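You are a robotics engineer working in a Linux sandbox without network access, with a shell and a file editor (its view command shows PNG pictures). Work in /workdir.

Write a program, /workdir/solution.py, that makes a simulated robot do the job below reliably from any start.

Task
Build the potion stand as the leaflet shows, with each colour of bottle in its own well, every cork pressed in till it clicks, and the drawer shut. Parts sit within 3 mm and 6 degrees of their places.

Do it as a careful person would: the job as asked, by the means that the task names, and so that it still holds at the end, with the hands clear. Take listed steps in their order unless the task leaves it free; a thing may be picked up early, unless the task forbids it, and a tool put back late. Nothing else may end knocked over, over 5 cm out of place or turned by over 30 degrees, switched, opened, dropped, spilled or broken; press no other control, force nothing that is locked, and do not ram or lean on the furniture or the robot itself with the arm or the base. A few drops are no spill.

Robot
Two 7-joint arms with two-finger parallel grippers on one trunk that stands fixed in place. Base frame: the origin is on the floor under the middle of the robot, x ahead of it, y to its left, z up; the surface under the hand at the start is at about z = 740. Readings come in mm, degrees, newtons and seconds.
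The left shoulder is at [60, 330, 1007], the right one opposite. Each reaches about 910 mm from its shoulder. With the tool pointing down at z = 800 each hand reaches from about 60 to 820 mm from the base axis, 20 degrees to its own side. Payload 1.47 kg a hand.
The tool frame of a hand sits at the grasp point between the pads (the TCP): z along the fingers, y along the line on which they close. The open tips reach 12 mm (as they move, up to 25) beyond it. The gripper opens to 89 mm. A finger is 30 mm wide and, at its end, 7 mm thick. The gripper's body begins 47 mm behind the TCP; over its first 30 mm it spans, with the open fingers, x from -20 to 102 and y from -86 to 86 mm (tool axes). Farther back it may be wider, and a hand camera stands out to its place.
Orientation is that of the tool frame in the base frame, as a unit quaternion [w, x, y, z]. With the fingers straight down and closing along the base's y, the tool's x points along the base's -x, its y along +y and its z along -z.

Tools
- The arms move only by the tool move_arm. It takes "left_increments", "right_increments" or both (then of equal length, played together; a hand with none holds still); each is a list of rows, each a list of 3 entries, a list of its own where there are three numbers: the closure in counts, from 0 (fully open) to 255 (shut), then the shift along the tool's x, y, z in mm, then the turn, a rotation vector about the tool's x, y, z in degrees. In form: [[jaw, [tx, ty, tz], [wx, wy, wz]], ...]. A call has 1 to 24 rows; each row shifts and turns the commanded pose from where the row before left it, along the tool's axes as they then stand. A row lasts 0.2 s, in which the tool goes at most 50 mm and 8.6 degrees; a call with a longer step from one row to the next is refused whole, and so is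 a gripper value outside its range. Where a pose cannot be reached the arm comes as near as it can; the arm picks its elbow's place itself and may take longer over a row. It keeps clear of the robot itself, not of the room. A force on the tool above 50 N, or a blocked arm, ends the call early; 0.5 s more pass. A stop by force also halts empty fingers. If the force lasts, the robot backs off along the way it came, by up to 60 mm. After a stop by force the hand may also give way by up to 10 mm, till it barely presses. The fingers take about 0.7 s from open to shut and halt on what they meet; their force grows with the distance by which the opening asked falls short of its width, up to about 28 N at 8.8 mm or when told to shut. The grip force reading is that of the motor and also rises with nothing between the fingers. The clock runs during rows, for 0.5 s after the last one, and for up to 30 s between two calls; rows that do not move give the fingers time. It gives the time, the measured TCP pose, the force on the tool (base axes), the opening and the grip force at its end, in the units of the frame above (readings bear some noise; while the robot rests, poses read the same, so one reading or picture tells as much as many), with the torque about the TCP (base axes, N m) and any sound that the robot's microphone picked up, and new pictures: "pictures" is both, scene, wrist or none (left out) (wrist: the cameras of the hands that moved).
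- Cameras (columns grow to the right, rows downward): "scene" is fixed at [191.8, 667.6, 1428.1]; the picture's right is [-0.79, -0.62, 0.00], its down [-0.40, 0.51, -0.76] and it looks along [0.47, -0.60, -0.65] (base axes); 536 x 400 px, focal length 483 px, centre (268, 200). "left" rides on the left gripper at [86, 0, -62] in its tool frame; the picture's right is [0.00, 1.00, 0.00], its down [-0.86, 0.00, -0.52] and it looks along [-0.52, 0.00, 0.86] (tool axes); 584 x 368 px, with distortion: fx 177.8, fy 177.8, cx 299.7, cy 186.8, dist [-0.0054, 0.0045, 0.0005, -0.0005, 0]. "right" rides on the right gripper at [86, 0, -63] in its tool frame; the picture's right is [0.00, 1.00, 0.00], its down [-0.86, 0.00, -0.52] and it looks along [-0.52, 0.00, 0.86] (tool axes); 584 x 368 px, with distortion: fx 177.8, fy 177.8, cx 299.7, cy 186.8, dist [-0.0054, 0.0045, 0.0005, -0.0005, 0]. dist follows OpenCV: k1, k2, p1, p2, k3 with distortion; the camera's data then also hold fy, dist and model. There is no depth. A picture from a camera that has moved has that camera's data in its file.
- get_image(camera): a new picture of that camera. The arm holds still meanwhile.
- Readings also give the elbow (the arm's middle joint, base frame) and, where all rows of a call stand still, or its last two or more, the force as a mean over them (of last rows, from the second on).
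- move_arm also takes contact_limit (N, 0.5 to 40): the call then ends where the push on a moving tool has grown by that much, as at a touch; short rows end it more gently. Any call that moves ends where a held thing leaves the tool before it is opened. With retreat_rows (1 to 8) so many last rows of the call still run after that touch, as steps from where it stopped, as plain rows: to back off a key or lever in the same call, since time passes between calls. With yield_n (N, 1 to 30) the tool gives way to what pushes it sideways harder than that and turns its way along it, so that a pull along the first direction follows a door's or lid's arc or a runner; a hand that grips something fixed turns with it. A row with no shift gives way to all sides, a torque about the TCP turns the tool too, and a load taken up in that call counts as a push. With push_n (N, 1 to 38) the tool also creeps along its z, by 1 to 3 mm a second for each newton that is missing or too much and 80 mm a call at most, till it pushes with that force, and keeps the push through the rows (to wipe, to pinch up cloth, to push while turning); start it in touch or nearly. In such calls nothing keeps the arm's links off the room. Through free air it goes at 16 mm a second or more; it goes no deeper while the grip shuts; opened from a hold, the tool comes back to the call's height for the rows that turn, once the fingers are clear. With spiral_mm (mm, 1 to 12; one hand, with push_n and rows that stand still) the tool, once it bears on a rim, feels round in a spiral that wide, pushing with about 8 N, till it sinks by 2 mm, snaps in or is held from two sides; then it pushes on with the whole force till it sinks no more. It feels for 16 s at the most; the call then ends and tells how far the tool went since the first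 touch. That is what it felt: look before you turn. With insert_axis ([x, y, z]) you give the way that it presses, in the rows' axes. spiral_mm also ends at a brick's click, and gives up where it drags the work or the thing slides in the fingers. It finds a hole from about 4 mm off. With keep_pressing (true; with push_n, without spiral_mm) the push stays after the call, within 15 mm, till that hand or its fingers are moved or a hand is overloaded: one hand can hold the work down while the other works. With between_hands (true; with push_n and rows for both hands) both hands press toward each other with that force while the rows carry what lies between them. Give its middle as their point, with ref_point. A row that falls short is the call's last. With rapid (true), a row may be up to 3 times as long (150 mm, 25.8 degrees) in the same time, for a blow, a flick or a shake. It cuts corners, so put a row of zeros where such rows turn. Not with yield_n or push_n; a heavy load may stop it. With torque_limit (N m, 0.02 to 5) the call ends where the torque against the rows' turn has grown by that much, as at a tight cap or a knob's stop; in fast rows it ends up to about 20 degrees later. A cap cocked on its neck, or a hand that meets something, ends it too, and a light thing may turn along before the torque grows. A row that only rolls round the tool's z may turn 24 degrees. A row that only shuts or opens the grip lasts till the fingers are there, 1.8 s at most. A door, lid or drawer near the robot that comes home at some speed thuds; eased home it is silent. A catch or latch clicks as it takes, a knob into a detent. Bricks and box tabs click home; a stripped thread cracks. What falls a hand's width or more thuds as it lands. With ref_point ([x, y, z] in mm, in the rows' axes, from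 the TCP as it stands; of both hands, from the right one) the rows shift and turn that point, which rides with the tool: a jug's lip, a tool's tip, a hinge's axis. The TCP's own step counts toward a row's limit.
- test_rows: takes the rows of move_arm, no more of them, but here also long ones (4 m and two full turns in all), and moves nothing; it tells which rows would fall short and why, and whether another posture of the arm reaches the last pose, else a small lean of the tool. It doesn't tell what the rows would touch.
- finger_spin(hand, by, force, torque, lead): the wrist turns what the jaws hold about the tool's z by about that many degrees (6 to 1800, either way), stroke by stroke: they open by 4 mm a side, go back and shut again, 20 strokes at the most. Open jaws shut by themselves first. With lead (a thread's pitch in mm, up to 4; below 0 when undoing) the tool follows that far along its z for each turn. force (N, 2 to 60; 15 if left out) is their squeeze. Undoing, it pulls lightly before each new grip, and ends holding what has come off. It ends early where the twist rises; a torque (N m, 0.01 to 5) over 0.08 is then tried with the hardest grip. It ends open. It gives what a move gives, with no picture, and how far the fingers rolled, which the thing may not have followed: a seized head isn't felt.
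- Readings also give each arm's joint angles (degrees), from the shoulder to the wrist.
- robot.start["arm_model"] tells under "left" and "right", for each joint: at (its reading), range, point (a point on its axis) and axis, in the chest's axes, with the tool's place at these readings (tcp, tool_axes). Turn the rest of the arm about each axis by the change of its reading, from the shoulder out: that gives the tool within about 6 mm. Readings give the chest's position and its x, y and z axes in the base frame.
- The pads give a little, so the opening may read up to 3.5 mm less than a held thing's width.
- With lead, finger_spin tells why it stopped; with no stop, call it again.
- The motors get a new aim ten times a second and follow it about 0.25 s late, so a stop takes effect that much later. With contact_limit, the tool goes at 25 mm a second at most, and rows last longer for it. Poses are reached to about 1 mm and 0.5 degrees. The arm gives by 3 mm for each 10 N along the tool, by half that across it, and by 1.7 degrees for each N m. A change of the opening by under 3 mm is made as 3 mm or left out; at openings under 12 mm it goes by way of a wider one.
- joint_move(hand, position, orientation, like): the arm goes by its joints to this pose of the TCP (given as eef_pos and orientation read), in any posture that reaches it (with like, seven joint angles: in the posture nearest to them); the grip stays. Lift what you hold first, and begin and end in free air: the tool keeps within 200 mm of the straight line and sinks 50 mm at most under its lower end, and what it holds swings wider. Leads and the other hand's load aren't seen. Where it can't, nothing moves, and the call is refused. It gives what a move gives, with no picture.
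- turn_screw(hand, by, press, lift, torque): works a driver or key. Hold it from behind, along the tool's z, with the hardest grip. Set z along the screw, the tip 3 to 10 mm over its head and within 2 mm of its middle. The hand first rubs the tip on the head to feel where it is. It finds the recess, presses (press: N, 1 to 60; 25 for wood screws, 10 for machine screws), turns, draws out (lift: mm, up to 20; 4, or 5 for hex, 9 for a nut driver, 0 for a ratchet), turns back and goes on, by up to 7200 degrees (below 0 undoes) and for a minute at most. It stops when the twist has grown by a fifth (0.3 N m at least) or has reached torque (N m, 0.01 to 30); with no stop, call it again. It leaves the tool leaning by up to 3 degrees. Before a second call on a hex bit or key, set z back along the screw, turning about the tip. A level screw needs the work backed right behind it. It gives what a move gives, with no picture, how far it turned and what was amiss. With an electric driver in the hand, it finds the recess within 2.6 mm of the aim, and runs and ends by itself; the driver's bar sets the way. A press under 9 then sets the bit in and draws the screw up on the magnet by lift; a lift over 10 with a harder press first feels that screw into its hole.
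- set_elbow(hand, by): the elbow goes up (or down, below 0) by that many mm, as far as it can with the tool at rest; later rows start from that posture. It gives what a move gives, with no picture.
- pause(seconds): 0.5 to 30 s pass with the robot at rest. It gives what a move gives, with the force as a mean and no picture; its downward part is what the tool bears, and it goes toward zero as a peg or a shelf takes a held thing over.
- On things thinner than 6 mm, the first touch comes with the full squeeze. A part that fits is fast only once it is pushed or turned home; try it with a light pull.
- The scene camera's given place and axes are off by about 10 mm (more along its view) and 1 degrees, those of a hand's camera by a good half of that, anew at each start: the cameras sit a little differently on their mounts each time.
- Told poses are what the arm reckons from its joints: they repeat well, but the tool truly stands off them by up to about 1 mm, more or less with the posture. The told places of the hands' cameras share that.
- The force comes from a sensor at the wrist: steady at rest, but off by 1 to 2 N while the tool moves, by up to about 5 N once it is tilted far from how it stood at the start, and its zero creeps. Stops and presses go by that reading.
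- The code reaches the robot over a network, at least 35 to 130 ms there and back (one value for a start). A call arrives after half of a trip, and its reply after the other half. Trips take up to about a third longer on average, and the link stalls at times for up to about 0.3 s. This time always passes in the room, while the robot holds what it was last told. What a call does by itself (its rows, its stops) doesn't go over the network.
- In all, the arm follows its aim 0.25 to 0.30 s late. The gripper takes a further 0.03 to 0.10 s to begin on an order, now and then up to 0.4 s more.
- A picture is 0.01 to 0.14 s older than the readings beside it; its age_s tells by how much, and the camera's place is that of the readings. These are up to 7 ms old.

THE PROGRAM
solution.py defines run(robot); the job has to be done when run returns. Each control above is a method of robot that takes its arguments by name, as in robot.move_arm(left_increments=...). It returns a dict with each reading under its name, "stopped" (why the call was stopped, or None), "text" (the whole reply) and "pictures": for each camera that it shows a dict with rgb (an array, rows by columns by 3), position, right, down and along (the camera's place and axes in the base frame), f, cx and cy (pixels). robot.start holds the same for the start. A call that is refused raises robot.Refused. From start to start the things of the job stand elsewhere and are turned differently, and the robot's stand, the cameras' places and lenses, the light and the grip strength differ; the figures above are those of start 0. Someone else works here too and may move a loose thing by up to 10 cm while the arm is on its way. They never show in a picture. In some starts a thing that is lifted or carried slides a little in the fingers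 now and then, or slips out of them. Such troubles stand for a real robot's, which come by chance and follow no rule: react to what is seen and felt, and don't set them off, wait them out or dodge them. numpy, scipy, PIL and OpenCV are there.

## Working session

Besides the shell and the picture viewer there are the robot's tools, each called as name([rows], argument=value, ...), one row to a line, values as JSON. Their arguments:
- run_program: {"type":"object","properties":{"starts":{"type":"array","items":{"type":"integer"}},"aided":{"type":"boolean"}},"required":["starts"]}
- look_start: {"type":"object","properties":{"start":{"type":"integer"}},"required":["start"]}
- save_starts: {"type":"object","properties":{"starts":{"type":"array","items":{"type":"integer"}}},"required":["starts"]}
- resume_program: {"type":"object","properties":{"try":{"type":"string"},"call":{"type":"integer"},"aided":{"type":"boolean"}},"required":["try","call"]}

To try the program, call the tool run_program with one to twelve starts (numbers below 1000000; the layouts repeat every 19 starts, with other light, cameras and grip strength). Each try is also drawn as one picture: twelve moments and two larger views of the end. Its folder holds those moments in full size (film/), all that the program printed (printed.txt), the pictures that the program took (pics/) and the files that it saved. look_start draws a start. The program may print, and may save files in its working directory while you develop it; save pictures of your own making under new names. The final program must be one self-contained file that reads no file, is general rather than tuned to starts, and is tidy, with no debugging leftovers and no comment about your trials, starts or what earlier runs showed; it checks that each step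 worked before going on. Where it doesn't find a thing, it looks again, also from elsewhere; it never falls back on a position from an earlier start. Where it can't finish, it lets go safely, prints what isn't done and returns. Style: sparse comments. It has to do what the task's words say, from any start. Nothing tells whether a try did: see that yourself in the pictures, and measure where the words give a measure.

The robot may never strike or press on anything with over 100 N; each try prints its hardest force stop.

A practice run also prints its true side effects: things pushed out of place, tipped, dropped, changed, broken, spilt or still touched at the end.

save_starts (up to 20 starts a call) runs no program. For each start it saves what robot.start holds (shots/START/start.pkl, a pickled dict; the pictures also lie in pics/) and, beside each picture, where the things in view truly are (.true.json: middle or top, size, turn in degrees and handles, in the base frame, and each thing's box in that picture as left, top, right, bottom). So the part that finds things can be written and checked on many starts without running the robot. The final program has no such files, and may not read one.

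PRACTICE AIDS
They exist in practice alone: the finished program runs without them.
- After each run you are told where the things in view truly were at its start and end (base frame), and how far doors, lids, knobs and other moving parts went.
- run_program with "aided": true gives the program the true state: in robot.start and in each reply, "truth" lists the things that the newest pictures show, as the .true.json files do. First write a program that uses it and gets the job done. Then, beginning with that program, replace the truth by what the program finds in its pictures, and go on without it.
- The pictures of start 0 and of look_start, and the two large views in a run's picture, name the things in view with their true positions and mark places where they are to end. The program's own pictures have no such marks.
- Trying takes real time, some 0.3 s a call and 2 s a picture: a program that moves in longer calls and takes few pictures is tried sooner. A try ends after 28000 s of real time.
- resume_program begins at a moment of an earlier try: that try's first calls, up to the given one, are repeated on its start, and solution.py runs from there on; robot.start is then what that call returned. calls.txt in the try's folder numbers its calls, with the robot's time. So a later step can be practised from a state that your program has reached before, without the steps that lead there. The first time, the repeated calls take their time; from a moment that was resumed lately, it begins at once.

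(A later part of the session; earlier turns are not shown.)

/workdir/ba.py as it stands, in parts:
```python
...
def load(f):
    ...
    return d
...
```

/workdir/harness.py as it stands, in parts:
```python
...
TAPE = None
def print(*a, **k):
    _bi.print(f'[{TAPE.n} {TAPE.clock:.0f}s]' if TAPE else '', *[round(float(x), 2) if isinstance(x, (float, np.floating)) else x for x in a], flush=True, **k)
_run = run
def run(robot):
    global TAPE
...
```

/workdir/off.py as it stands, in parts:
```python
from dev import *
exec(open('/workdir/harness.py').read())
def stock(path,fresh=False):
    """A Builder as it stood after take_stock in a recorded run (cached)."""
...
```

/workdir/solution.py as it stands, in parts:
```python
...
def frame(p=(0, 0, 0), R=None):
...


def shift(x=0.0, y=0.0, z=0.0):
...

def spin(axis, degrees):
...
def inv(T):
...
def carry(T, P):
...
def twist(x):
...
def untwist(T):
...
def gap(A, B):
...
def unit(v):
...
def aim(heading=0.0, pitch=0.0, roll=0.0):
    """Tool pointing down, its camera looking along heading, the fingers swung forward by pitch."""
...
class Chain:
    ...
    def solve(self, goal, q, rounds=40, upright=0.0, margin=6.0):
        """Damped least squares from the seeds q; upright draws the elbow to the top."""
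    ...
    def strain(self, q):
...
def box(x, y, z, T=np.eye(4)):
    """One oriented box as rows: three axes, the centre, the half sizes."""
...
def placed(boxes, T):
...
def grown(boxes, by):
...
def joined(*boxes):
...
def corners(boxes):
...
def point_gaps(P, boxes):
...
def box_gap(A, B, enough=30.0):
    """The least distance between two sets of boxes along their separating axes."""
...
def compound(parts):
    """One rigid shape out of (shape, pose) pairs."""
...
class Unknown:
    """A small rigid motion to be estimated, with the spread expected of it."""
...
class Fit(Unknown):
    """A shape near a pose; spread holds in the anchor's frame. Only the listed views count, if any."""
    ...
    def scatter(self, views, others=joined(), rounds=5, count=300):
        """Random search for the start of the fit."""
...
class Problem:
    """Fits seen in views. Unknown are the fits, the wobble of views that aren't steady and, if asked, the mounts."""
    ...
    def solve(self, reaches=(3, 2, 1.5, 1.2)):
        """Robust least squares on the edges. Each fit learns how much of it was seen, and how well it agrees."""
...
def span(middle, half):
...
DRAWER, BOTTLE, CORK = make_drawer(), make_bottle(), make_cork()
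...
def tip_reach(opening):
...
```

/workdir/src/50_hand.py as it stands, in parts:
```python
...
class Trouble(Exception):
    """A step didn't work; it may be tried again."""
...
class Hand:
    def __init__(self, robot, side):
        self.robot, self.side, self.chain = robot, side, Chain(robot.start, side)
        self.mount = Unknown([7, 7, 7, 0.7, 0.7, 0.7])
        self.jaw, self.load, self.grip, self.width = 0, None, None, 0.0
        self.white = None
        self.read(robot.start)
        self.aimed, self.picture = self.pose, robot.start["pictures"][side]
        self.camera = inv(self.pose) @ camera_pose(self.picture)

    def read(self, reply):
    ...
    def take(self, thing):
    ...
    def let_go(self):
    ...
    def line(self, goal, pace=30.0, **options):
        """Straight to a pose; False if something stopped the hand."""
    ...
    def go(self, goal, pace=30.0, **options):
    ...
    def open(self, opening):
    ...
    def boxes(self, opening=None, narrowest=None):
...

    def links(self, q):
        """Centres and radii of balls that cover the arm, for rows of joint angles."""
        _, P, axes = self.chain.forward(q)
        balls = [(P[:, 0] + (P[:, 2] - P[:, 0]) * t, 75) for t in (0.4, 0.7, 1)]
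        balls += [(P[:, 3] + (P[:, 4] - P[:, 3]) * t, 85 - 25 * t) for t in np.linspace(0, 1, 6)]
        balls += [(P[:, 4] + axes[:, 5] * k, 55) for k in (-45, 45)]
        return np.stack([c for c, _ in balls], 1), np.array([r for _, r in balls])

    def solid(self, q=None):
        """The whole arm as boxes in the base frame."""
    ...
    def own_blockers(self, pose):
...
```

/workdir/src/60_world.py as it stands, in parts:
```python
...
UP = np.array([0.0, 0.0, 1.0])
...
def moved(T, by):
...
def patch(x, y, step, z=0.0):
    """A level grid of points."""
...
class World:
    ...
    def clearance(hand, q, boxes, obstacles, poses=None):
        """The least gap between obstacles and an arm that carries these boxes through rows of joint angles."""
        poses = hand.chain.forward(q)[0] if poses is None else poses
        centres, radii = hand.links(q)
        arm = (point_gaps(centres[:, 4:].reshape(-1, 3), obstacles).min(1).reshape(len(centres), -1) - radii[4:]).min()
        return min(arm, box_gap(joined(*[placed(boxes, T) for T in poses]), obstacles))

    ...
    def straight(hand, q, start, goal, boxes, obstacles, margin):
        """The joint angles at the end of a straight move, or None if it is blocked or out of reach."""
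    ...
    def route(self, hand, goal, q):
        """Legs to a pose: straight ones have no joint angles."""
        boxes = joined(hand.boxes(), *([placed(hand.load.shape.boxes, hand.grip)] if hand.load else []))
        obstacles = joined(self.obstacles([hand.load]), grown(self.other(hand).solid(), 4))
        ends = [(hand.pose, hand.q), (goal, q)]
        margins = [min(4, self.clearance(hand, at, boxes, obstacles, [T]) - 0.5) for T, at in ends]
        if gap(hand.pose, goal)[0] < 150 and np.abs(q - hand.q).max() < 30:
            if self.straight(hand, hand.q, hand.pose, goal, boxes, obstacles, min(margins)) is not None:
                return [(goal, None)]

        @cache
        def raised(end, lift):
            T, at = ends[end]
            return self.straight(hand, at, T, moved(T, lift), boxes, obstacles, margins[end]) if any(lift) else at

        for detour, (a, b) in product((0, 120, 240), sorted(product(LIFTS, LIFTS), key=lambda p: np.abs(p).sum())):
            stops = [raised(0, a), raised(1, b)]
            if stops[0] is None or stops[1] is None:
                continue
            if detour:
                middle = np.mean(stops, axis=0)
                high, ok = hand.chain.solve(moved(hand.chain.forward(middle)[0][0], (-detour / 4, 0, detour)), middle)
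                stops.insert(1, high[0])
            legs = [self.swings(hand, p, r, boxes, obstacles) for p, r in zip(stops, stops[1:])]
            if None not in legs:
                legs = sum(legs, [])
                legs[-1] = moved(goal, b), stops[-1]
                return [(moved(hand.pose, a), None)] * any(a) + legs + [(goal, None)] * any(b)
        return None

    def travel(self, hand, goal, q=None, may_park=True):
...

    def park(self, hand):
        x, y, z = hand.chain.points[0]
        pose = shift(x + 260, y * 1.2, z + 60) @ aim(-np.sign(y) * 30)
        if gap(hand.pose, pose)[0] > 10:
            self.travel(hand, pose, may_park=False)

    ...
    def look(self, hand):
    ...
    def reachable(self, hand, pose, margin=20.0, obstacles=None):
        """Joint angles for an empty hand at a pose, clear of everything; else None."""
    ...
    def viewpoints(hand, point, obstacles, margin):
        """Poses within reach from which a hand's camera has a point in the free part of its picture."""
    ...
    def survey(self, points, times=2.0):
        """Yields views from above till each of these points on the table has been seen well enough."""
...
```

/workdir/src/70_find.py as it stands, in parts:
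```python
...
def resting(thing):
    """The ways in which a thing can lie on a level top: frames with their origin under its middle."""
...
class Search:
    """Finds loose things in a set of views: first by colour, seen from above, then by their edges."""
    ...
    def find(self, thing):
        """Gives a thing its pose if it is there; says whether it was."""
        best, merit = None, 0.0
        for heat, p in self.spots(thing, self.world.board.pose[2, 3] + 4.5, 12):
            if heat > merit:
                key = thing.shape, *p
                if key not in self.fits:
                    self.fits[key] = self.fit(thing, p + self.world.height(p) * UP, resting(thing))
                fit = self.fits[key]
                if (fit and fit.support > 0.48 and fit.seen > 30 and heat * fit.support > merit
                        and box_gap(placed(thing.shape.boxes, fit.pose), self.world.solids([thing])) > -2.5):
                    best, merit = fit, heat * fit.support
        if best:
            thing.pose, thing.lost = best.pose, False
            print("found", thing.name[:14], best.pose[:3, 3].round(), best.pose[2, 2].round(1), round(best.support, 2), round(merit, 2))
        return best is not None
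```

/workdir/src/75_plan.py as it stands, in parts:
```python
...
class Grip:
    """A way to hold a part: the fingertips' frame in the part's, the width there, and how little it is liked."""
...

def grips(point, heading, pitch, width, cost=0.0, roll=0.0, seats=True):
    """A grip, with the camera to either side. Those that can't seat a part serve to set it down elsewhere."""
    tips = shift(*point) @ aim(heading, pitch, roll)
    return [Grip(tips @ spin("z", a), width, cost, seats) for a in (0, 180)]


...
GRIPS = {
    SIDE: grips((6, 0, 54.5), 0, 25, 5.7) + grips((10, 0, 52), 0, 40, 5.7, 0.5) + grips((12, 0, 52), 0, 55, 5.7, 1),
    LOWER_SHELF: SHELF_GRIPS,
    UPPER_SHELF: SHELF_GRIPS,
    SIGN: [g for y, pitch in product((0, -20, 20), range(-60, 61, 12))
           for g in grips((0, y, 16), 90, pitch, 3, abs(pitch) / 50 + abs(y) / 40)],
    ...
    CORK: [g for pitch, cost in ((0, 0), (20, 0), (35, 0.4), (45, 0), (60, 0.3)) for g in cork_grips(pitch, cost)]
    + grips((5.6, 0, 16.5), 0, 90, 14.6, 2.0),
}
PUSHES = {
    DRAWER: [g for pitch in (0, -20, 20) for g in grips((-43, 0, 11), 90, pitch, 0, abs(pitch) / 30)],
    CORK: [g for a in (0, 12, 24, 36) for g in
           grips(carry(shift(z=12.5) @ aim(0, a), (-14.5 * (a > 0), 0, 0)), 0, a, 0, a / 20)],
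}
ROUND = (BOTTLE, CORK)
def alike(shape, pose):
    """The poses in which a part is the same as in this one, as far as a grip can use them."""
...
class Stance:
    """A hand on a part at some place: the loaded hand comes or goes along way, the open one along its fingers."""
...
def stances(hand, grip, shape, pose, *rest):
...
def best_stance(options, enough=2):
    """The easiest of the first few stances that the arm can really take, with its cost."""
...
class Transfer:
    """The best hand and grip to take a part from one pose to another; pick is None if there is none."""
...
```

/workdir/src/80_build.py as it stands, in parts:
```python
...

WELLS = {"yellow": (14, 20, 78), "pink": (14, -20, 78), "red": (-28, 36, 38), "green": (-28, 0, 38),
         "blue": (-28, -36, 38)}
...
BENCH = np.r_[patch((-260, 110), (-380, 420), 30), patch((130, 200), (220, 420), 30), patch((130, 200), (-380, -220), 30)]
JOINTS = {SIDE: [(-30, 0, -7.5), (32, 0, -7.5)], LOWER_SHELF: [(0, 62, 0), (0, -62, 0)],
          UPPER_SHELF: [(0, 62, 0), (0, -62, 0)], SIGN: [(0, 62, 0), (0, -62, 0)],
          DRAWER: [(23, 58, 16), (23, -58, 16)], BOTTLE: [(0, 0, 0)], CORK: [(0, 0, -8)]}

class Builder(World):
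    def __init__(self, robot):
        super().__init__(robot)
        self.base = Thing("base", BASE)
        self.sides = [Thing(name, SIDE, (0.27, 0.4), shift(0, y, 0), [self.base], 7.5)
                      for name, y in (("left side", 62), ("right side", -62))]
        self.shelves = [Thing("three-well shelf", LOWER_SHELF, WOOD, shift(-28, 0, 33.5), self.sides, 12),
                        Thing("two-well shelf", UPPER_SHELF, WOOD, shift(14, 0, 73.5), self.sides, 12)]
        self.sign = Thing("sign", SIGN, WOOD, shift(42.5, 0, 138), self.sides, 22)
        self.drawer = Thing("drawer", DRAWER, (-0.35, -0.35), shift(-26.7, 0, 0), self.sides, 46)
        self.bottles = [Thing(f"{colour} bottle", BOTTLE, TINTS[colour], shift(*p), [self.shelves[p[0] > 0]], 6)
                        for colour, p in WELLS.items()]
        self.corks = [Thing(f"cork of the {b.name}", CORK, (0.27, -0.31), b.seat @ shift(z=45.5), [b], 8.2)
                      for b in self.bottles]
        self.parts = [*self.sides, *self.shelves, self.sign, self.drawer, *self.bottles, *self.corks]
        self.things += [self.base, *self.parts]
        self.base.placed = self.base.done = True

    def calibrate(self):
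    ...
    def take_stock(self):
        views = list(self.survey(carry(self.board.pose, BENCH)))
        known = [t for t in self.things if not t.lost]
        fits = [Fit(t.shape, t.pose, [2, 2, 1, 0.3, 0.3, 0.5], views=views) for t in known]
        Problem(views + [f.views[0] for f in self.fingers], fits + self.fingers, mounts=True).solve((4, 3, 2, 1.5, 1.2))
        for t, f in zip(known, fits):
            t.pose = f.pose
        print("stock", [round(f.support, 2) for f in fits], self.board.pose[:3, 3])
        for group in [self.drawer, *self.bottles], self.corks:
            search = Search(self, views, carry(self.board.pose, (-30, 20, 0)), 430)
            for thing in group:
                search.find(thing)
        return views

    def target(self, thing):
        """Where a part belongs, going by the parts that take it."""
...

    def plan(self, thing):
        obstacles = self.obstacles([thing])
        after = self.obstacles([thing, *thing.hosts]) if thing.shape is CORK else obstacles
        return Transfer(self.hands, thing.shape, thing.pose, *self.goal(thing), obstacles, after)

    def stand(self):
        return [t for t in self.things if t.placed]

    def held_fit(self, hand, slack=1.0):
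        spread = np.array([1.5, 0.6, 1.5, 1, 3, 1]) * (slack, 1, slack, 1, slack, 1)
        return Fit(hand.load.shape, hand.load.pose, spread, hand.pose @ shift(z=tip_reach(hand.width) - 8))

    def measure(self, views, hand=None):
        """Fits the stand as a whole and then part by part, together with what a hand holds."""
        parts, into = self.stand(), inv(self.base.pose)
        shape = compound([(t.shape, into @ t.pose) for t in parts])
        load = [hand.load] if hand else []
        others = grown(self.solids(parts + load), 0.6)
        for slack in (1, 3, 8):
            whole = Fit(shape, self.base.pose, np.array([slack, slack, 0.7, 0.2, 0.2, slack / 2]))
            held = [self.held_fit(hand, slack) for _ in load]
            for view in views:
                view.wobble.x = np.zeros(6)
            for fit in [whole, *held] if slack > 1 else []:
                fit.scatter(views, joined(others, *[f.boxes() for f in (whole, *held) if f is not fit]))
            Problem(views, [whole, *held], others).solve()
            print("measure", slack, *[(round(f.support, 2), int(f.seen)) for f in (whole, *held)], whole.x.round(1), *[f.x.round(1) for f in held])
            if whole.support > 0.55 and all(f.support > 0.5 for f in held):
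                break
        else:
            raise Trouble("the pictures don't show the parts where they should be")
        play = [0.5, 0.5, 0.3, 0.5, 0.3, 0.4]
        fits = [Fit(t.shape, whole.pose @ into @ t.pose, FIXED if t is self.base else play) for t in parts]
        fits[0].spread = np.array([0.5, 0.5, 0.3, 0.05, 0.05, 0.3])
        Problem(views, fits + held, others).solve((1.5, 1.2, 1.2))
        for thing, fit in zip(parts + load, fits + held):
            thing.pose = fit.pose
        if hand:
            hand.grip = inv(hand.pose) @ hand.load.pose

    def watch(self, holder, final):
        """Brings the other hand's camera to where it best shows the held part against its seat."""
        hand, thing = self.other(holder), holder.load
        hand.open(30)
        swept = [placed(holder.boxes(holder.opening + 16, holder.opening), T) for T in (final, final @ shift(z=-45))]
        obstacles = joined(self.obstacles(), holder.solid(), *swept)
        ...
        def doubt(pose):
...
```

View /workdir/runs/012_start5/film.png

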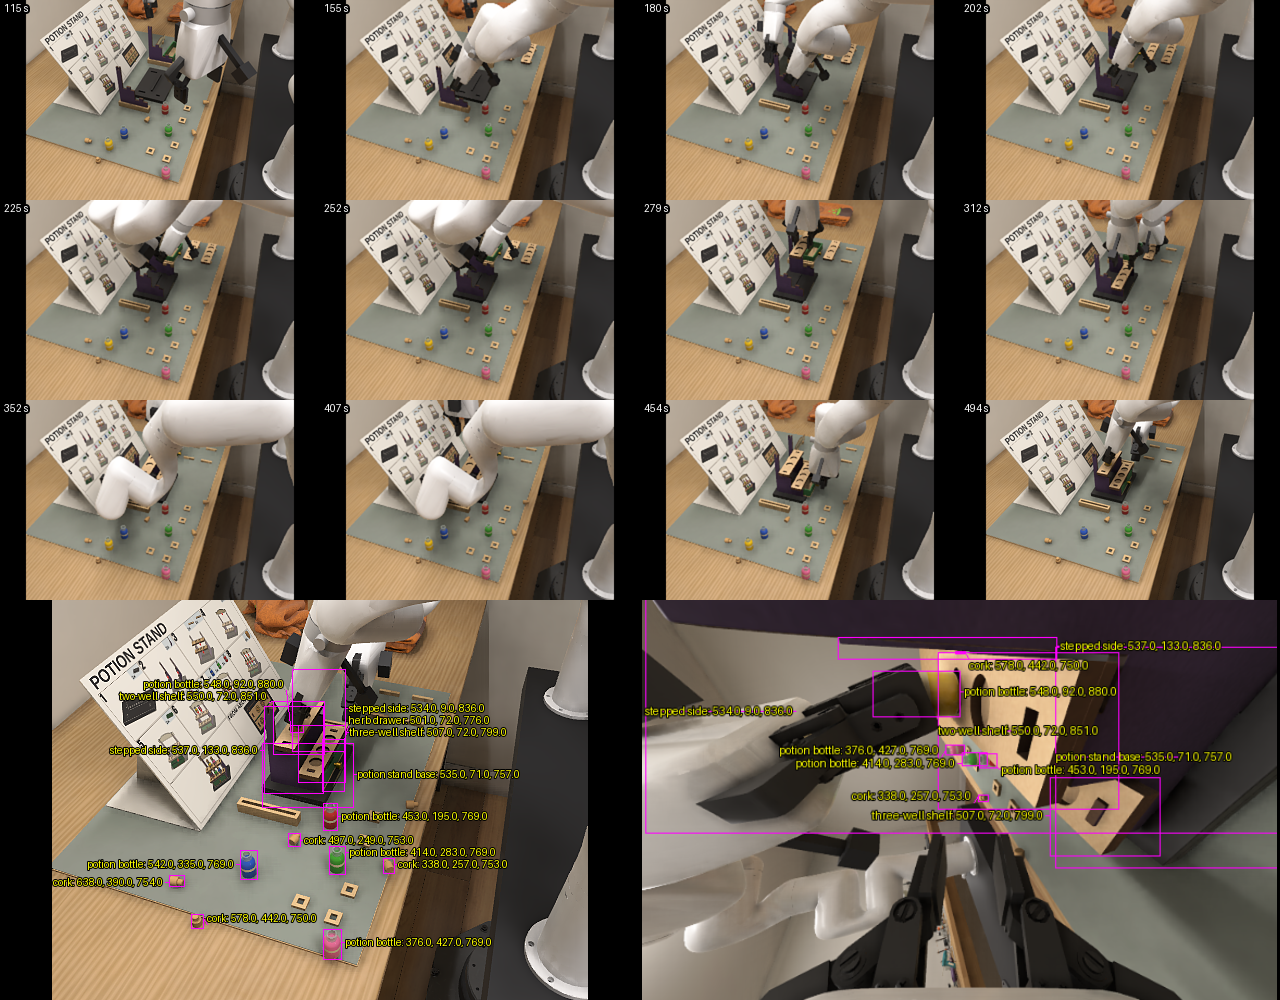

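```bash
cd /workdir
cat > mk.sh <<'E'
#!/bin/sh
cd /workdir; if [ "$1" = final ]; then cat src/*.py | grep -v '^ *log(' > solution.py; else cat src/*.py harness.py > solution.py; [ -n "$1" ] && echo "{\"try\":\"$1\",\"call\":$2}" > devcfg.json; fi; python -m py_compile solution.py
E
python - <<'E'
p='harness.py'; s=open(p).read()
s=s.replace("_run = run\n",'''_LOG = None
def log(*a):
    global _LOG
    f = lambda x: round(float(x), 2) if isinstance(x, (float, np.floating)) else x.round(1) if isinstance(x, np.ndarray) else x
    if TAPE and TAPE.robot:
        _LOG = _LOG or open('trace.txt', 'w')
        _bi.print(f'[{TAPE.n} {TAPE.clock:.0f}s]', *map(f, a), file=_LOG, flush=True)
    else: _bi.print(*map(f, a))
def sound(hand):
    return [l for l in hand.text.splitlines() if not l.startswith(("left", "right", "chest", "clock", "stopped in row"))]
def tell(s):
    z = s.pose[:3, 2]
    return f"{s.hand.side[0]} tilt{np.degrees(np.arccos(min(1, -z[2]))):.0f} az{np.degrees(np.arctan2(z[1], z[0])):.0f} cam{s.pose[2, 0]:.1f} room{s.room:.1f} +{s.opening - s.grip.width:.0f}"
_run = run
''')
open(p,'w').write(s)

p='src/70_find.py'; s=open(p).read()
s=s.replace('''print("found", thing.name[:14], best.pose[:3, 3].round(), best.pose[2, 2].round(1), round(best.support, 2), round(merit, 2))''','''log("found", thing.name, best.pose[:3, 3], best.pose[:3, 2], best.support, merit)''')
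open(p,'w').write(s)

p='src/75_plan.py'; s=open(p).read()
s=s.replace('''    DRAWER: [g for pitch in (0, -20, 20) for g in grips((-43, 0, 11), 90, pitch, 0, abs(pitch) / 30)],
''','''    DRAWER: [g for a in (20, 35, 50) for g in
             grips(carry(shift(-36.7, 0, 16.2) @ aim(0, a), (15, 0, 0)), 0, a, 0, abs(a - 35) / 30)],
''')
s=s.replace('''    + grips((5.6, 0, 16.5), 0, 90, 14.6, 2.0),
''','''    + grips((5.6, 0, 16.5), 0, 90, 14.6, 2.0)
    + grips((-8, 0, 11), 0, 180, 14.6, 1.0, seats=False) + grips((5.6, 0, 6), 0, 90, 14.6, seats=False)
    + [g for y in (-9, 9) for g in grips((5.6, y, 2.15), 0, 90, 20.7, 1.0, seats=False, swivel=90)],
''')
s=s.replace('''def grips(point, heading, pitch, width, cost=0.0, roll=0.0, seats=True):''','''def grips(point, heading, pitch, width, cost=0.0, seats=True, swivel=0):''')
s=s.replace('''    tips = shift(*point) @ aim(heading, pitch, roll)
    return [Grip(tips @ spin("z", a), width, cost, seats) for a in (0, 180)]''','''    tips = shift(*point) @ aim(heading, pitch)
    return [Grip(tips @ spin("z", swivel + a), width, cost, seats) for a in (0, 180)]''')
open(p,'w').write(s)

p='src/60_world.py'; s=open(p).read()
s=s.replace('''    def park(self, hand):''','''    def make_room(self, hand, q):
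        """Parks the other arm if it is near this one at any of these rows of joint angles."""
        other = self.other(hand)
        if self.clearance(hand, np.array(q), hand.loaded(89), other.solid()) < 12:
            self.park(other)

    def park(self, hand):''')
s=s.replace('''        boxes = joined(hand.boxes(), *([placed(hand.load.shape.boxes, hand.grip)] if hand.load else []))
''','''        boxes = hand.loaded()
''')
s=s.replace("hand.loaded(89)","hand.loaded()")
s=s.replace('''        arm = (point_gaps(centres[:, 4:].reshape(-1, 3), obstacles).min(1).reshape(len(centres), -1) - radii[4:]).min()
        return min(arm, box_gap''','''        arm = (point_gaps(centres[:, 4:].reshape(-1, 3), obstacles).min(1).reshape(len(centres), -1) - radii[4:]).min()
        return min(arm - 8, box_gap''')
open(p,'w').write(s)

p='src/50_hand.py'; s=open(p).read()
s=s.replace('''    def links(self, q):''','''    def loaded(self):
        return joined(self.boxes(), *([placed(self.load.shape.boxes, self.grip)] if self.load else []))

    def links(self, q):''')
s=s.replace("self.jaw, self.load, self.grip, self.width = 0, None, None, 0.0","self.jaw, self.load, self.grip, self.width, self.stance = 0, None, None, 0.0, None")
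open(p,'w').write(s)

p='src/80_build.py'; s=open(p).read()
a=s.index("    def plan(self, thing):"); head=s[:a]
head=head.replace('''print("stock", [round(f.support, 2) for f in fits], self.board.pose[:3, 3])''','''log("stock", [round(f.support, 2) for f in fits], self.board.pose[:3, 3])''')
head=head.replace('''        for t, f in zip(known, fits):
            t.pose = f.pose
''','''        for t, f in zip(known, fits):
            t.pose, t.lost = f.pose, t in self.parts and f.support < 0.5
''')
head=head.replace("for group in [self.drawer, *self.bottles], self.corks:","for group in [t for t in self.parts if t.lost and t not in self.corks], self.corks:")
head=head.replace('''        self.parts = [*self.sides, *self.shelves, self.sign, self.drawer, *self.bottles, *self.corks]
''','''        self.parts = [*self.sides, *self.shelves, self.sign, self.drawer, *self.bottles, *self.corks]
''').replace('''"red": (-28, 36, 38), "green": (-28, 0, 38),''','''"green": (-28, 0, 38), "red": (-28, 36, 38),''')
s=head+'''    def stand(self):
        return [t for t in self.things if t.placed]

    def loose(self):
        return [t for t in self.parts if not t.placed and not t.lost]

    # -------------------------------------------------------------- looking

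    def seek(self, thing):
        """Looks for a lost part: round its last place first, then all over the bench."""
        bench = carry(self.board.pose, BENCH)
        areas = [] if thing.pose is None else [(thing.pose[:3, 3], 110)]
        for centre, half in areas + [(bench.mean(0), 470)]:
            points = patch(span(centre[0], half), span(centre[1], half), 10 + half / 16, self.board.pose[2, 3])
            points = points[points[:, 0] > bench[:, 0].min() - 30]
            views = []
            for view in self.survey(points, 2.5):
                views.append(view)
                if len(views) in (2, 4, 6) and half < 200 and Search(self, views, centre, half + 30).find(thing):
                    return
            if views and Search(self, views, centre, half + 30).find(thing):
                return
        raise Trouble(f"the {thing.name} isn't to be found")

    def confirm(self, thing, view):
        """Checks in a close view that a loose part is still there, and brings its pose up to date."""
        others = grown(self.solids([thing]), 1)
        for slack in (1, 4):
            fit = Fit(thing.shape, thing.pose, np.array([1.5 * slack, 1.5 * slack, 0.4, 0.5, 0.5, 3 * slack]))
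            if slack > 1:
                fit.scatter([view], others)
            view.wobble = Unknown([0.3, 0.3, 0.3, 0.05, 0.05, 0.05])
            Problem([view], [fit], others).solve()
            log("confirm", fit.support, int(fit.seen), fit.x)
            if fit.support > 0.5 and fit.seen > 10:
                thing.pose = fit.pose
                return
        thing.lost = True
        raise Trouble(f"the {thing.name} isn't where it was")

    def measure(self, hand=None, fresh=None):
        """Fits the stand as a whole, then part by part; with it what a hand holds, or a part just let go."""
        views = [self.look(h) for h in self.hands]
        parts, into = self.stand(), inv(self.base.pose)
        shape = compound([(t.shape, into @ t.pose) for t in parts])
        thing = hand.load if hand else fresh
        others = grown(self.solids(parts + [thing]), 0.6)
        for slack in (1, 3, 8):
            whole = Fit(shape, self.base.pose, np.array([slack, slack, 0.7, 0.2, 0.2, slack / 2]))
            if hand:
                spread = [1.5 * slack, 0.6, 1.5 * slack, 1, 3 * slack, 1]
                fit = Fit(thing.shape, thing.pose, spread, hand.pose @ shift(z=tip_reach(hand.width) - 8))
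            else:
                fit = Fit(thing.shape, thing.pose, np.full(6, 1.0 * slack))
            for view in views:
                view.wobble.x = np.zeros(6)
            if slack > 1:
                whole.scatter(views, joined(others, fit.boxes()))
                fit.scatter(views, joined(others, whole.boxes()))
            Problem(views, [whole, fit], others).solve()
            log("measure", slack, whole.support, int(whole.seen), fit.support, int(fit.seen), whole.x, fit.x)
            if whole.support > 0.55 and fit.support > 0.5:
                break
        if whole.support < 0.45:
            raise Trouble("the stand isn't where it was")
        fits = [Fit(t.shape, whole.pose @ into @ t.pose, [0.5, 0.5, 0.3, 0.5, 0.3, 0.4]) for t in parts]
        fits[0].spread = np.array([0.5, 0.5, 0.3, 0.05, 0.05, 0.3])
        Problem(views, fits + [fit], others).solve((1.5, 1.2, 1.2))
        for part, f in zip(parts, fits):
            part.pose = f.pose
        if fit.support < 0.42:
            return False
        thing.pose = fit.pose
        if hand:
            hand.grip = inv(hand.pose) @ thing.pose
        return True

    def watch(self, holder, final):
        """Brings the other hand's camera to where it best shows the held part against its seat."""
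        hand, thing = self.other(holder), holder.load
        hand.open(30)
        swept = [placed(holder.boxes(holder.opening + 16, holder.opening), T) for T in (final, final @ shift(z=-45))]
        obstacles = joined(self.obstacles(), holder.solid(), *swept)
        pose = moved(final, (self.engagement(thing) + 3) * unit(self.goal(thing)[1]))
        at = pose @ holder.grip
        fits = [Fit(t.shape, T, [3, 3, 3, 2, 2, 2]) for t, T in [(thing, at)] + [(h, h.pose) for h in thing.hosts]]
        joints = list(zip(carry(at, JOINTS[thing.shape]), fits[1:] * 2))
        others, own = self.solids([thing, *thing.hosts]), self.lens(holder, pose)
        own.blockers, blockers = holder.own_blockers(pose), placed(holder.boxes(), pose)

        def cost(T):
            lens = self.lens(hand, T)
            lens.blockers = joined(lens.blockers, blockers)
            return 4 * max(0.4, Problem([own, lens], fits, others).doubt(joints))

        best = np.inf, None, None
        if self.clearance(hand, hand.q, hand.boxes(), obstacles) > 14:
            best = cost(hand.pose), None, None
        options = self.viewpoints(hand, np.mean([p for p, _ in joints], 0), obstacles, 20)
        options = [(cost(T) + 0.3 + 0.6 * (1 + T[2, 2]), T) for T in options] if best[0] > 2.1 else []
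        for least, T in sorted(options, key=lambda o: o[0]):
            q = self.reachable(hand, T, 20, obstacles) if least < best[0] - 0.1 else None
            if q is not None and least + hand.chain.strain(q)[0] / 3 < best[0] and self.route(hand, T, q):
                best = least + hand.chain.strain(q)[0] / 3, T, q
        log("watch", best[0], best[2])
        if best[1] is not None:
            self.travel(hand, *best[1:], may_park=False)

    # -------------------------------------------------------------- planning

    def engagement(self, thing):
        """How far the hand carries a part into its seat."""
        return np.linalg.norm(self.goal(thing)[1]) - 12 - 3.5 * (thing.shape is CORK)

    def around_seat(self, thing, ignore=()):
        return self.obstacles([thing, *ignore, *thing.hosts[:thing.shape is CORK]])

    def plan(self, thing, start=None, ignore=()):
        start = thing.pose if start is None else start
        return Transfer(self.hands, thing.shape, start, *self.goal(thing), self.obstacles([thing, *ignore]),
                        self.around_seat(thing, ignore))

    def free_places(self, thing):
        """Poses in which a part can be set down on the mat, away from the rest; the nearest first."""
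        porch = box((-150, 75), span(0, 95), (0, 50), self.base.pose)
        solids = joined(self.solids([thing]), porch)
        radius = np.ptp(corners(thing.shape.boxes), axis=0).max() / 2
        P = carry(self.board.pose, patch((-170, 60), span(0, 320), 20))
        room = point_gaps(P + 3 * UP, solids).min(1) - radius
        cost = np.linalg.norm(P - carry(self.base.pose, (-120, 0, 0)), axis=1) + np.linalg.norm(P - thing.pose[:3, 3], axis=1) / 2
        chosen = []
        for i in np.argsort(cost - 6 * np.minimum(room, 35)):
            if room[i] > 3 and len(chosen) < 6 and all(np.linalg.norm(P[i] - p) > 70 for p in chosen):
                chosen.append(P[i])
        rest = resting(thing)[0]
        if thing.shape is CORK and thing.pose[2, 2] < -0.7:
            rest = shift(z=13.5) @ spin("y", 125)
        return [[frame(p + 0.5 * UP) @ spin("z", a) @ rest for a in range(0, 360, 360 if thing.shape is BOTTLE else 45)]
                for p in chosen]

    def detour(self, thing):
        """A transfer to a place from which the part can be seated; None if there is none."""
        obstacles = self.obstacles([thing])
        for poses in self.free_places(thing):
            options = []
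            for pose in poses:
                there = Transfer(self.hands, thing.shape, thing.pose, pose, 30 * UP, obstacles, obstacles, False)
                if there.pick:
                    options.append((there.cost + min(20, self.plan(thing, pose).cost), there))
            if options:
                return min(options, key=lambda o: o[0])[1]
        return None

    def shut_in(self):
        """A loose part near the stand that no hand could take once the stand is built, if there is one."""
        built = joined(*[placed(t.shape.boxes, self.base.pose @ t.seat) for t in self.parts if t.shape is not CORK])
        for thing in self.loose():
            if thing.shape in ROUND and np.linalg.norm(thing.pose[:3, 3] - self.base.pose[:3, 3]) < 170:
                obstacles = joined(self.obstacles(self.loose()), built)
                if not any(s.q is not None for hand, grip in product(self.hands, GRIPS[thing.shape]) for s in
                           stances(hand, grip, thing.shape, thing.pose, 26 * UP, obstacles, (16, 9), (0, 1))[:3]):
                    yield thing

    def in_the_way(self, thing):
        """Loose parts that lie on the way to a part's seat."""
        goal, way = self.goal(thing)
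        path = joined(*[placed(thing.shape.boxes, moved(goal, way * t)) for t in (0, 0.5, 1)])
        return [t for t in self.loose() if t is not thing and box_gap(t.boxes(), path) < 4]

    # -------------------------------------------------------------- handling

    def pick(self, thing, stance):
        hand, grip = stance.hand, stance.grip
        hold, nominal = inv(thing.pose) @ stance.pose, inv(thing.pose) @ stance.at @ grip.pose
        log("pick", thing.name, tell(stance))
        hand.open(stance.opening)
        self.make_room(hand, stance.q)
        self.travel(hand, stance.off, stance.q[1])
        self.confirm(thing, self.look(hand))
        goal = thing.pose @ hold
        if box_gap(placed(hand.boxes(stance.opening, grip.width), goal), stance.obstacles) < -0.5:
            raise Trouble(f"the {thing.name} lies otherwise than was thought")
        hand.go(goal @ shift(z=-32))
        if not hand.line(goal, contact_limit=6) and gap(hand.pose, goal)[0] > 4:
            hand.line(goal @ shift(z=-45))
            thing.lost = True
            raise Trouble(f"the fingers met something at the {thing.name}")
        hand.open(0)
        log("closed", hand.opening, grip.width, untwist(inv(goal) @ hand.pose), *sound(hand))
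        if not max(grip.width - 4, 0.3 * grip.width) < hand.opening < grip.width + 2.5:
            hand.open(stance.opening + 4)
            hand.line(goal @ shift(z=-45))
            thing.lost = True
            raise Trouble(f"the fingers missed the {thing.name}")
        slip = untwist(inv(thing.pose @ nominal) @ hand.pose) * (1, 0, 1, 0, 1, 0)
        thing.pose = hand.pose @ inv(grip.pose @ twist(slip))
        hand.take(thing)
        hand.go(moved(hand.aimed, stance.way), 6)

    def release(self, stance):
        hand = stance.hand
        hand.let_go()
        hand.open(stance.opening)
        hand.go(hand.aimed @ shift(z=-45), 10)

    def set_down(self, stance):
        hand, thing = stance.hand, stance.hand.load
        log("set down", tell(stance), stance.at[:3, 3])
        goal = stance.at @ inv(hand.grip)
        self.make_room(hand, stance.q)
        self.travel(hand, moved(goal, stance.way), stance.q[2])
        hand.line(moved(goal, -3 * UP), 2.5, contact_limit=2.5)
        self.release(stance)
        thing.lost = True

    def insert(self, stance):
        """Lines the held part up by eye, then feels for its seat with light touches."""
        hand, thing = stance.hand, stance.hand.load
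        log("insert", tell(stance))
        variant, out, engaged = inv(self.goal(thing)[0]) @ stance.at, unit(stance.way), self.engagement(thing)

        def final():
            return self.goal(thing)[0] @ variant @ inv(hand.grip)

        before = moved(final(), stance.way)
        higher = self.straight(hand, stance.q[2], before, moved(before, 15 * UP), hand.boxes(), stance.obstacles, 0)
        self.make_room(hand, stance.q)
        self.travel(hand, *((before, stance.q[2]) if higher is None else (moved(before, 15 * UP), higher)))
        self.watch(hand, final())
        for _ in range(6):
            for _ in range(4):
                if not self.measure(hand):
                    raise Trouble(f"the {thing.name} isn't to be seen in the fingers")
                if box_gap(placed(hand.boxes(), final()), self.around_seat(thing)) < -1:
                    raise Trouble(f"the {thing.name} has shifted too far in the fingers")
                hover = moved(final(), (engaged + 3) * out)
                distance, angle = gap(hand.pose, hover)
                if distance < 2.5 and angle < 1.5:
                    break
                if distance > 8:
                    hand.go(moved(hover, 7 * out), 8)
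                hand.line(hover, 3, contact_limit=6)
            goal = final()
            for nudge in NUDGES:
                aside = (goal @ hand.grip)[:3, :3] @ ((0, *nudge) if thing is self.drawer else (*nudge, 0))
                hand.go(moved(goal, aside + (engaged + 3) * out))
                if hand.line(moved(goal, aside + max(engaged - 4, -1) * out), 1.2, contact_limit=4):
                    hand.line(moved(goal, aside - 1.5 * out), 2, contact_limit=7)
                log("peck", untwist(inv(goal @ hand.grip) @ thing.pose), hand.force, bool(hand.stopped), *sound(hand))
                if (hand.pose[:3, 3] - goal[:3, 3]) @ out < 2.2:
                    return
            hand.go(moved(goal, (engaged + 3) * out), 5)
        raise Trouble(f"the {thing.name} won't go in")

    def shove(self, thing, out, room):
        """Pushes a part home with the shut fingers."""
        home = self.target(thing)
        options = [s for hand, grip in product(self.hands, PUSHES[thing.shape])
                   for s in stances(hand, grip, thing.shape, home, room * out, self.around_seat(thing), [2])]
        _, stance = best_stance(sorted(options, key=lambda s: s.cost), 4)
        if stance is None:
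            raise Trouble(f"no way to push the {thing.name}")
        hand = stance.hand
        log("shove", tell(stance))
        hand.open(0)
        self.make_room(hand, stance.q)
        self.travel(hand, moved(stance.pose, room * out), stance.q[2])
        if thing.shape is CORK:
            hand.line(moved(stance.pose, -2 * out), 2, contact_limit=3)
            log("touch", hand.pose[:3, 3] - stance.pose[:3, 3], hand.force, sound(hand))
            for k in range(11):
                hand.line(moved(hand.aimed, -1.4 * out), 2)
                log("press", hand.pose[:3, 3] - stance.pose[:3, 3], hand.force, sound(hand))
                if "click" in hand.text or hand.force[2] > 33:
                    break
        else:
            hand.line(moved(stance.pose, -0.7 * out), 2, contact_limit=10)
            log("pushed", hand.pose[:3, 3] - stance.pose[:3, 3], hand.force, hand.stopped, sound(hand))
        thing.pose = home
        hand.go(moved(stance.pose, 12 * out))
        hand.go(hand.aimed @ shift(z=-35))
        hand.open(30)

    # -------------------------------------------------------------- the steps

    def move_aside(self, thing):
        detour = self.detour(thing)
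        if detour:
            self.pick(thing, detour.pick)
            self.set_down(detour.put)
        return detour is not None

    def held_stance(self, hand, poses, way, obstacles):
        """The best stance for putting the held part at one of these poses, gripped as it is."""
        tips = inv(hand.grip) @ shift(z=tip_reach(hand.width))
        options = [Stance(hand, Grip(tips, hand.width, 0, True), at, way, obstacles, (9, 4)) for at in poses]
        return best_stance(sorted([s for s in options if s.cost < np.inf], key=lambda s: s.cost))[1]

    def advance(self, thing):
        """Takes a part one stage nearer to its seat."""
        holder = next((h for h in self.hands if h.load), None)
        if holder:
            goal, way = self.goal(thing)
            put = self.held_stance(holder, alike(thing.shape, goal), way, self.around_seat(thing))
            if put is None or holder.load is not thing:
                return self.put_away(holder)
            return self.seat(thing, put)
        if thing.shape is CORK:
            self.choose_cork(thing)
        missing = [t for t in self.parts if t.lost and t.pose is not None] + [thing] * thing.lost
        if missing:
            return self.seek(missing[-1])
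        hindering = self.in_the_way(thing) + (list(self.shut_in()) if thing.shape not in ROUND else [])
        if any(self.move_aside(t) for t in hindering):
            return None
        plan = self.plan(thing)
        if plan.pick:
            self.pick(thing, plan.pick)
            return self.seat(thing, plan.put)
        near = sorted(self.loose(), key=lambda t: box_gap(t.boxes(), thing.boxes(), 100) if t is not thing else -99)
        blockers = [t for t in near[1:] if self.plan(thing, ignore=[t]).pick]
        if not any(self.move_aside(t) for t in [thing, *blockers, *near[1:3]]):
            raise Trouble(f"no grip for the {thing.name}")
        return None

    def choose_cork(self, cork):
        """Any cork fits any bottle: takes the handiest of those that lie about."""
        corks = [c for c in self.loose() if c.shape is CORK]
        if corks:
            best = min(corks, key=lambda c: self.plan(cork, c.pose, [c]).cost)
            cork.pose, cork.lost, best.pose, best.lost = best.pose, best.lost, cork.pose, cork.lost

    def put_away(self, hand):
        thing = hand.load
        poses = [T for poses in self.free_places(thing) for pose in poses for T in
                 ([pose @ spin("z", a) for a in range(0, 360, 30)] if thing.shape in ROUND else [pose])]
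        stance = self.held_stance(hand, poses, 30 * UP, self.obstacles([thing]))
        if stance is None:
            raise Trouble(f"no place to set the {thing.name} down")
        self.set_down(stance)

    def seat(self, thing, stance):
        self.insert(stance)
        self.release(stance)
        thing.pose = self.goal(thing)[0]
        if thing is self.drawer:
            self.shove(thing, -self.base.pose[:3, 0], 36)
        if thing.shape is CORK:
            self.shove(thing, UP, 14)
        if not self.measure(fresh=thing):
            thing.lost = True
            raise Trouble(f"the {thing.name} isn't in its seat")
        error = untwist(inv(self.target(thing)) @ thing.pose)
        log("sits", thing.name, error)
        if np.linalg.norm(error[:3]) > 2.5 or np.linalg.norm(error[3:5]) > 5:
            raise Trouble(f"the {thing.name} doesn't sit right")
        thing.placed = thing.done = True

    def build(self):
        self.calibrate()
        self.take_stock()
        for thing in self.parts:
            for _ in range(8):
                if not thing.done:
                    try:
                        self.advance(thing)
                    except Trouble as trouble:
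                        print(trouble)
                        log("TROUBLE", trouble)
            if not thing.done and thing.shape is not CORK:
                break
        for hand in self.hands:
            self.park(hand)
        print("not done:", [t.name for t in self.parts if not t.done])


def run(robot):
    Builder(robot).build()
'''
s=s.replace("\n\nclass Builder","NUDGES = (0, 0), (0, 0), (0.3, 0.3), (-0.3, -0.3), (0.3, -0.3), (-0.3, 0.3)\n\n\nclass Builder",1)
open(p,'w').write(s)
E
cat > t15.py <<'E'
from off import *
for path in sys.argv[1:]:
    b,V=stock('runs/'+path)
    for t in b.parts:
        t0=time.time()
        if t.shape not in ROUND:
            for x in list(b.shut_in())+b.in_the_way(t):
                d=b.detour(x); print('  hinder',x.name,d and (tell(d.pick),tell(d.put)))
                if d: x.pose=d.put.at
        if t.shape is CORK: b.choose_cork(t)
        if t.lost: print(t.name,'LOST')
        else:
            p=b.plan(t)
            if not p.pick:
                d=b.detour(t); print('  detour',carry(inv(b.board.pose),t.pose[:3,3]).round(),t.pose[:3,2],d and (tell(d.pick),tell(d.put)))
                if d: t.pose=d.put.at; p=b.plan(t)
            if not p.pick or p.cost>3.5: print(t.name[:18].ljust(18),'%.1fs'%(time.time()-t0),*([round(p.cost,1),tell(p.pick),'->',tell(p.put)] if p.pick else ['NONE']))
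        t.pose,t.lost,t.placed=b.target(t),False,True
E
./mk.sh; python t15.py 009_start7 009_start5 009_start13
```

```text
   hinder cork of the green bottle None
   hinder cork of the green bottle None
   hinder cork of the green bottle None
   hinder cork of the green bottle None
   hinder cork of the green bottle None
   hinder cork of the green bottle None
 cork of the pink b 1.1s 4.1 l tilt0 az53 cam-0.0 room1.8 +16 -> l tilt90 az-21 cam1.0 room5.2 +9
 cork of the green  0.7s 5.3 l tilt0 az-160 cam-0.0 room1.1 +5 -> l tilt90 az-1 cam1.0 room8.0 +9
   detour [ 88. 100.   7.] [-0.01  1.   -0.02] None
 cork of the red bo 2.3s NONE
 cork of the blue bottle LOST
 cork of the green  1.4s 4.2 l tilt0 az-172 cam-0.0 room1.6 +16 -> l tilt90 az39 cam1.0 room1.9 +9
 cork of the red bo 1.1s 4.7 r tilt0 az-53 cam-0.0 room1.5 +16 -> r tilt90 az-1 cam1.0 room4.2 +9
   detour [ 42. 370.   8.] [ 0.    0.04 -1.  ] None
 cork of the blue b 42.5s NONE
   detour [-213.   59.    2.] [0.94 0.32 0.14] None
 cork of the blue b 10.4s NONE
```

run_program(starts=[9,4])

```text
start 9: the program ran to its end; ended at 120 s after 73 calls; force stops 0; side effects: none; picture: runs/013_start9/film.png
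truly, at the start (base frame, mm): potion stand base middle [495.0, -17.0, 757.0], turned -90.0 degrees; stepped side middle [524.0, 118.0, 830.0], turned 0.0 degrees; stepped side middle [525.0, -152.0, 830.0], turned 0.0 degrees; three-well shelf middle [351.0, -278.0, 760.0], turned -90.0 degrees; two-well shelf middle [426.0, -278.0, 760.0], turned -90.0 degrees; potions sign middle [576.0, -272.0, 766.0], turned -90.0 degrees; herb drawer middle [501.0, -272.0, 762.0], turned -90.0 degrees; potion bottle middle [648.0, 222.0, 769.0], turned 20.0 degrees; potion bottle middle [471.0, 309.0, 769.0], turned 60.0 degrees; potion bottle middle [567.0, 294.0, 769.0], turned -143.0 degrees; potion bottle middle [486.0, 224.0, 769.0], turned 166.0 degrees; potion bottle middle [305.0, 315.0, 769.0], turned -166.0 degrees; cork middle [540.0, 364.0, 747.0], turned 60.0 degrees; cork middle [448.0, 131.0, 753.0], turned 14.0 degrees; cork middle [563.0, 147.0, 753.0], turned -158.0 degrees; cork middle [336.0, 186.0, 753.0], turned 159.0 degrees
truly, at the end (base frame, mm): potion stand base middle [495.0, -17.0, 757.0], turned -90.0 degrees; stepped side middle [524.0, 118.0, 830.0], turned 0.0 degrees; stepped side middle [525.0, -152.0, 830.0], turned 0.0 degrees; three-well shelf middle [351.0, -278.0, 760.0], turned -90.0 degrees; two-well shelf middle [426.0, -278.0, 760.0], turned -90.0 degrees; potions sign middle [576.0, -272.0, 766.0], turned -90.0 degrees; herb drawer middle [501.0, -272.0, 762.0], turned -90.0 degrees; potion bottle middle [648.0, 222.0, 769.0], turned 20.0 degrees; potion bottle middle [471.0, 309.0, 769.0], turned 60.0 degrees; potion bottle middle [567.0, 294.0, 769.0], turned -143.0 degrees; potion bottle middle [486.0, 224.0, 769.0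], turned 166.0 degrees; potion bottle middle [305.0, 315.0, 769.0], turned -166.0 degrees; cork middle [540.0, 364.0, 747.0], turned 60.0 degrees; cork middle [448.0, 131.0, 753.0], turned 14.0 degrees; cork middle [336.0, 186.0, 753.0], turned 159.0 degrees; cork middle [387.0, 13.0, 753.0], turned 79.0 degrees
Traceback (most recent call last):
  File "solution.py", line 1778, in run
    try: _run(TAPE)
         ~~~~^^^^^^
  File "solution.py", line 1705, in run
    Builder(robot).build()
    ~~~~~~~~~~~~~~~~~~~~^^
  File "solution.py", line 1693, in build
    self.advance(thing)
    ~~~~~~~~~~~~^^^^^^^
  File "solution.py", line 1637, in advance
    missing = [t for t in self.parts if t.lost and t.pose is not None] + [thing] * thing.lost
                                                                         ~~~~~~~~^~~~~~~~~~~~
TypeError: can't multiply sequence by non-int of type 'numpy.bool'

[73 120s] real time 129.18 cpu 59.67

start 4: the program ran to its end; ended at 106 s after 63 calls; force stops 0; side effects: none; picture: runs/013_start4/film.png
truly, at the start (base frame, mm): potion stand base middle [632.0, 23.0, 757.0], turned -90.0 degrees; stepped side middle [662.0, 158.0, 830.0], turned 0.0 degrees; stepped side middle [663.0, -112.0, 830.0], turned 0.0 degrees; three-well shelf middle [488.0, -237.0, 760.0], turned -90.0 degrees; two-well shelf middle [563.0, -237.0, 760.0], turned -90.0 degrees; potions sign middle [713.0, -232.0, 766.0], turned -90.0 degrees; herb drawer middle [638.0, -232.0, 762.0], turned -90.0 degrees; potion bottle middle [438.0, 343.0, 769.0], turned -179.0 degrees; potion bottle middle [720.0, 216.0, 769.0], turned -12.0 degrees; potion bottle middle [570.0, 416.0, 751.0], turned 176.0 degrees; potion bottle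 middle [449.0, 185.0, 769.0], turned -175.0 degrees; potion bottle middle [557.0, 145.0, 769.0], turned 36.0 degrees; cork middle [505.0, 357.0, 753.0], turned -61.0 degrees; cork middle [438.0, 147.0, 753.0], turned -66.0 degrees; cork middle [700.0, 404.0, 747.0], turned 59.0 degrees; cork middle [492.0, 236.0, 753.0], turned -17.0 degrees
truly, at the end (base frame, mm): potion stand base middle [632.0, 23.0, 757.0], turned -90.0 degrees; stepped side middle [662.0, 158.0, 830.0], turned 0.0 degrees; stepped side middle [663.0, -112.0, 830.0], turned 0.0 degrees; three-well shelf middle [488.0, -237.0, 760.0], turned -90.0 degrees; two-well shelf middle [563.0, -237.0, 760.0], turned -90.0 degrees; potions sign middle [713.0, -232.0, 766.0], turned -90.0 degrees; herb drawer middle [638.0, -232.0, 762.0], turned -90.0 degrees; potion bottle middle [438.0, 343.0, 769.0], turned -179.0 degrees; potion bottle middle [720.0, 216.0, 769.0], turned -12.0 degrees; potion bottle middle [570.0, 416.0, 751.0], turned 176.0 degrees; potion bottle middle [449.0, 185.0, 769.0], turned -175.0 degrees; potion bottle middle [557.0, 145.0, 769.0], turned 36.0 degrees; cork middle [505.0, 357.0, 753.0], turned -61.0 degrees; cork middle [438.0, 147.0, 753.0], turned -66.0 degrees; cork middle [700.0, 404.0, 747.0], turned 59.0 degrees; cork middle [492.0, 236.0, 753.0], turned -17.0 degrees
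Traceback (most recent call last):
  File "solution.py", line 1778, in run
    try: _run(TAPE)
         ~~~~^^^^^^
  File "solution.py", line 1705, in run
    Builder(robot).build()
    ~~~~~~~~~~~~~~~~~~~~^^
  File "solution.py", line 1693, in build
    self.advance(thing)
    ~~~~~~~~~~~~^^^^^^^
  File "solution.py", line 1637, in advance
    missing = [t for t in self.parts if t.lost and t.pose is not None] + [thing] * thing.lost
                                                                         ~~~~~~~~^~~~~~~~~~~~
TypeError: can't multiply sequence by non-int of type 'numpy.bool'

[63 106s] real time 116.27 cpu 56.95
```

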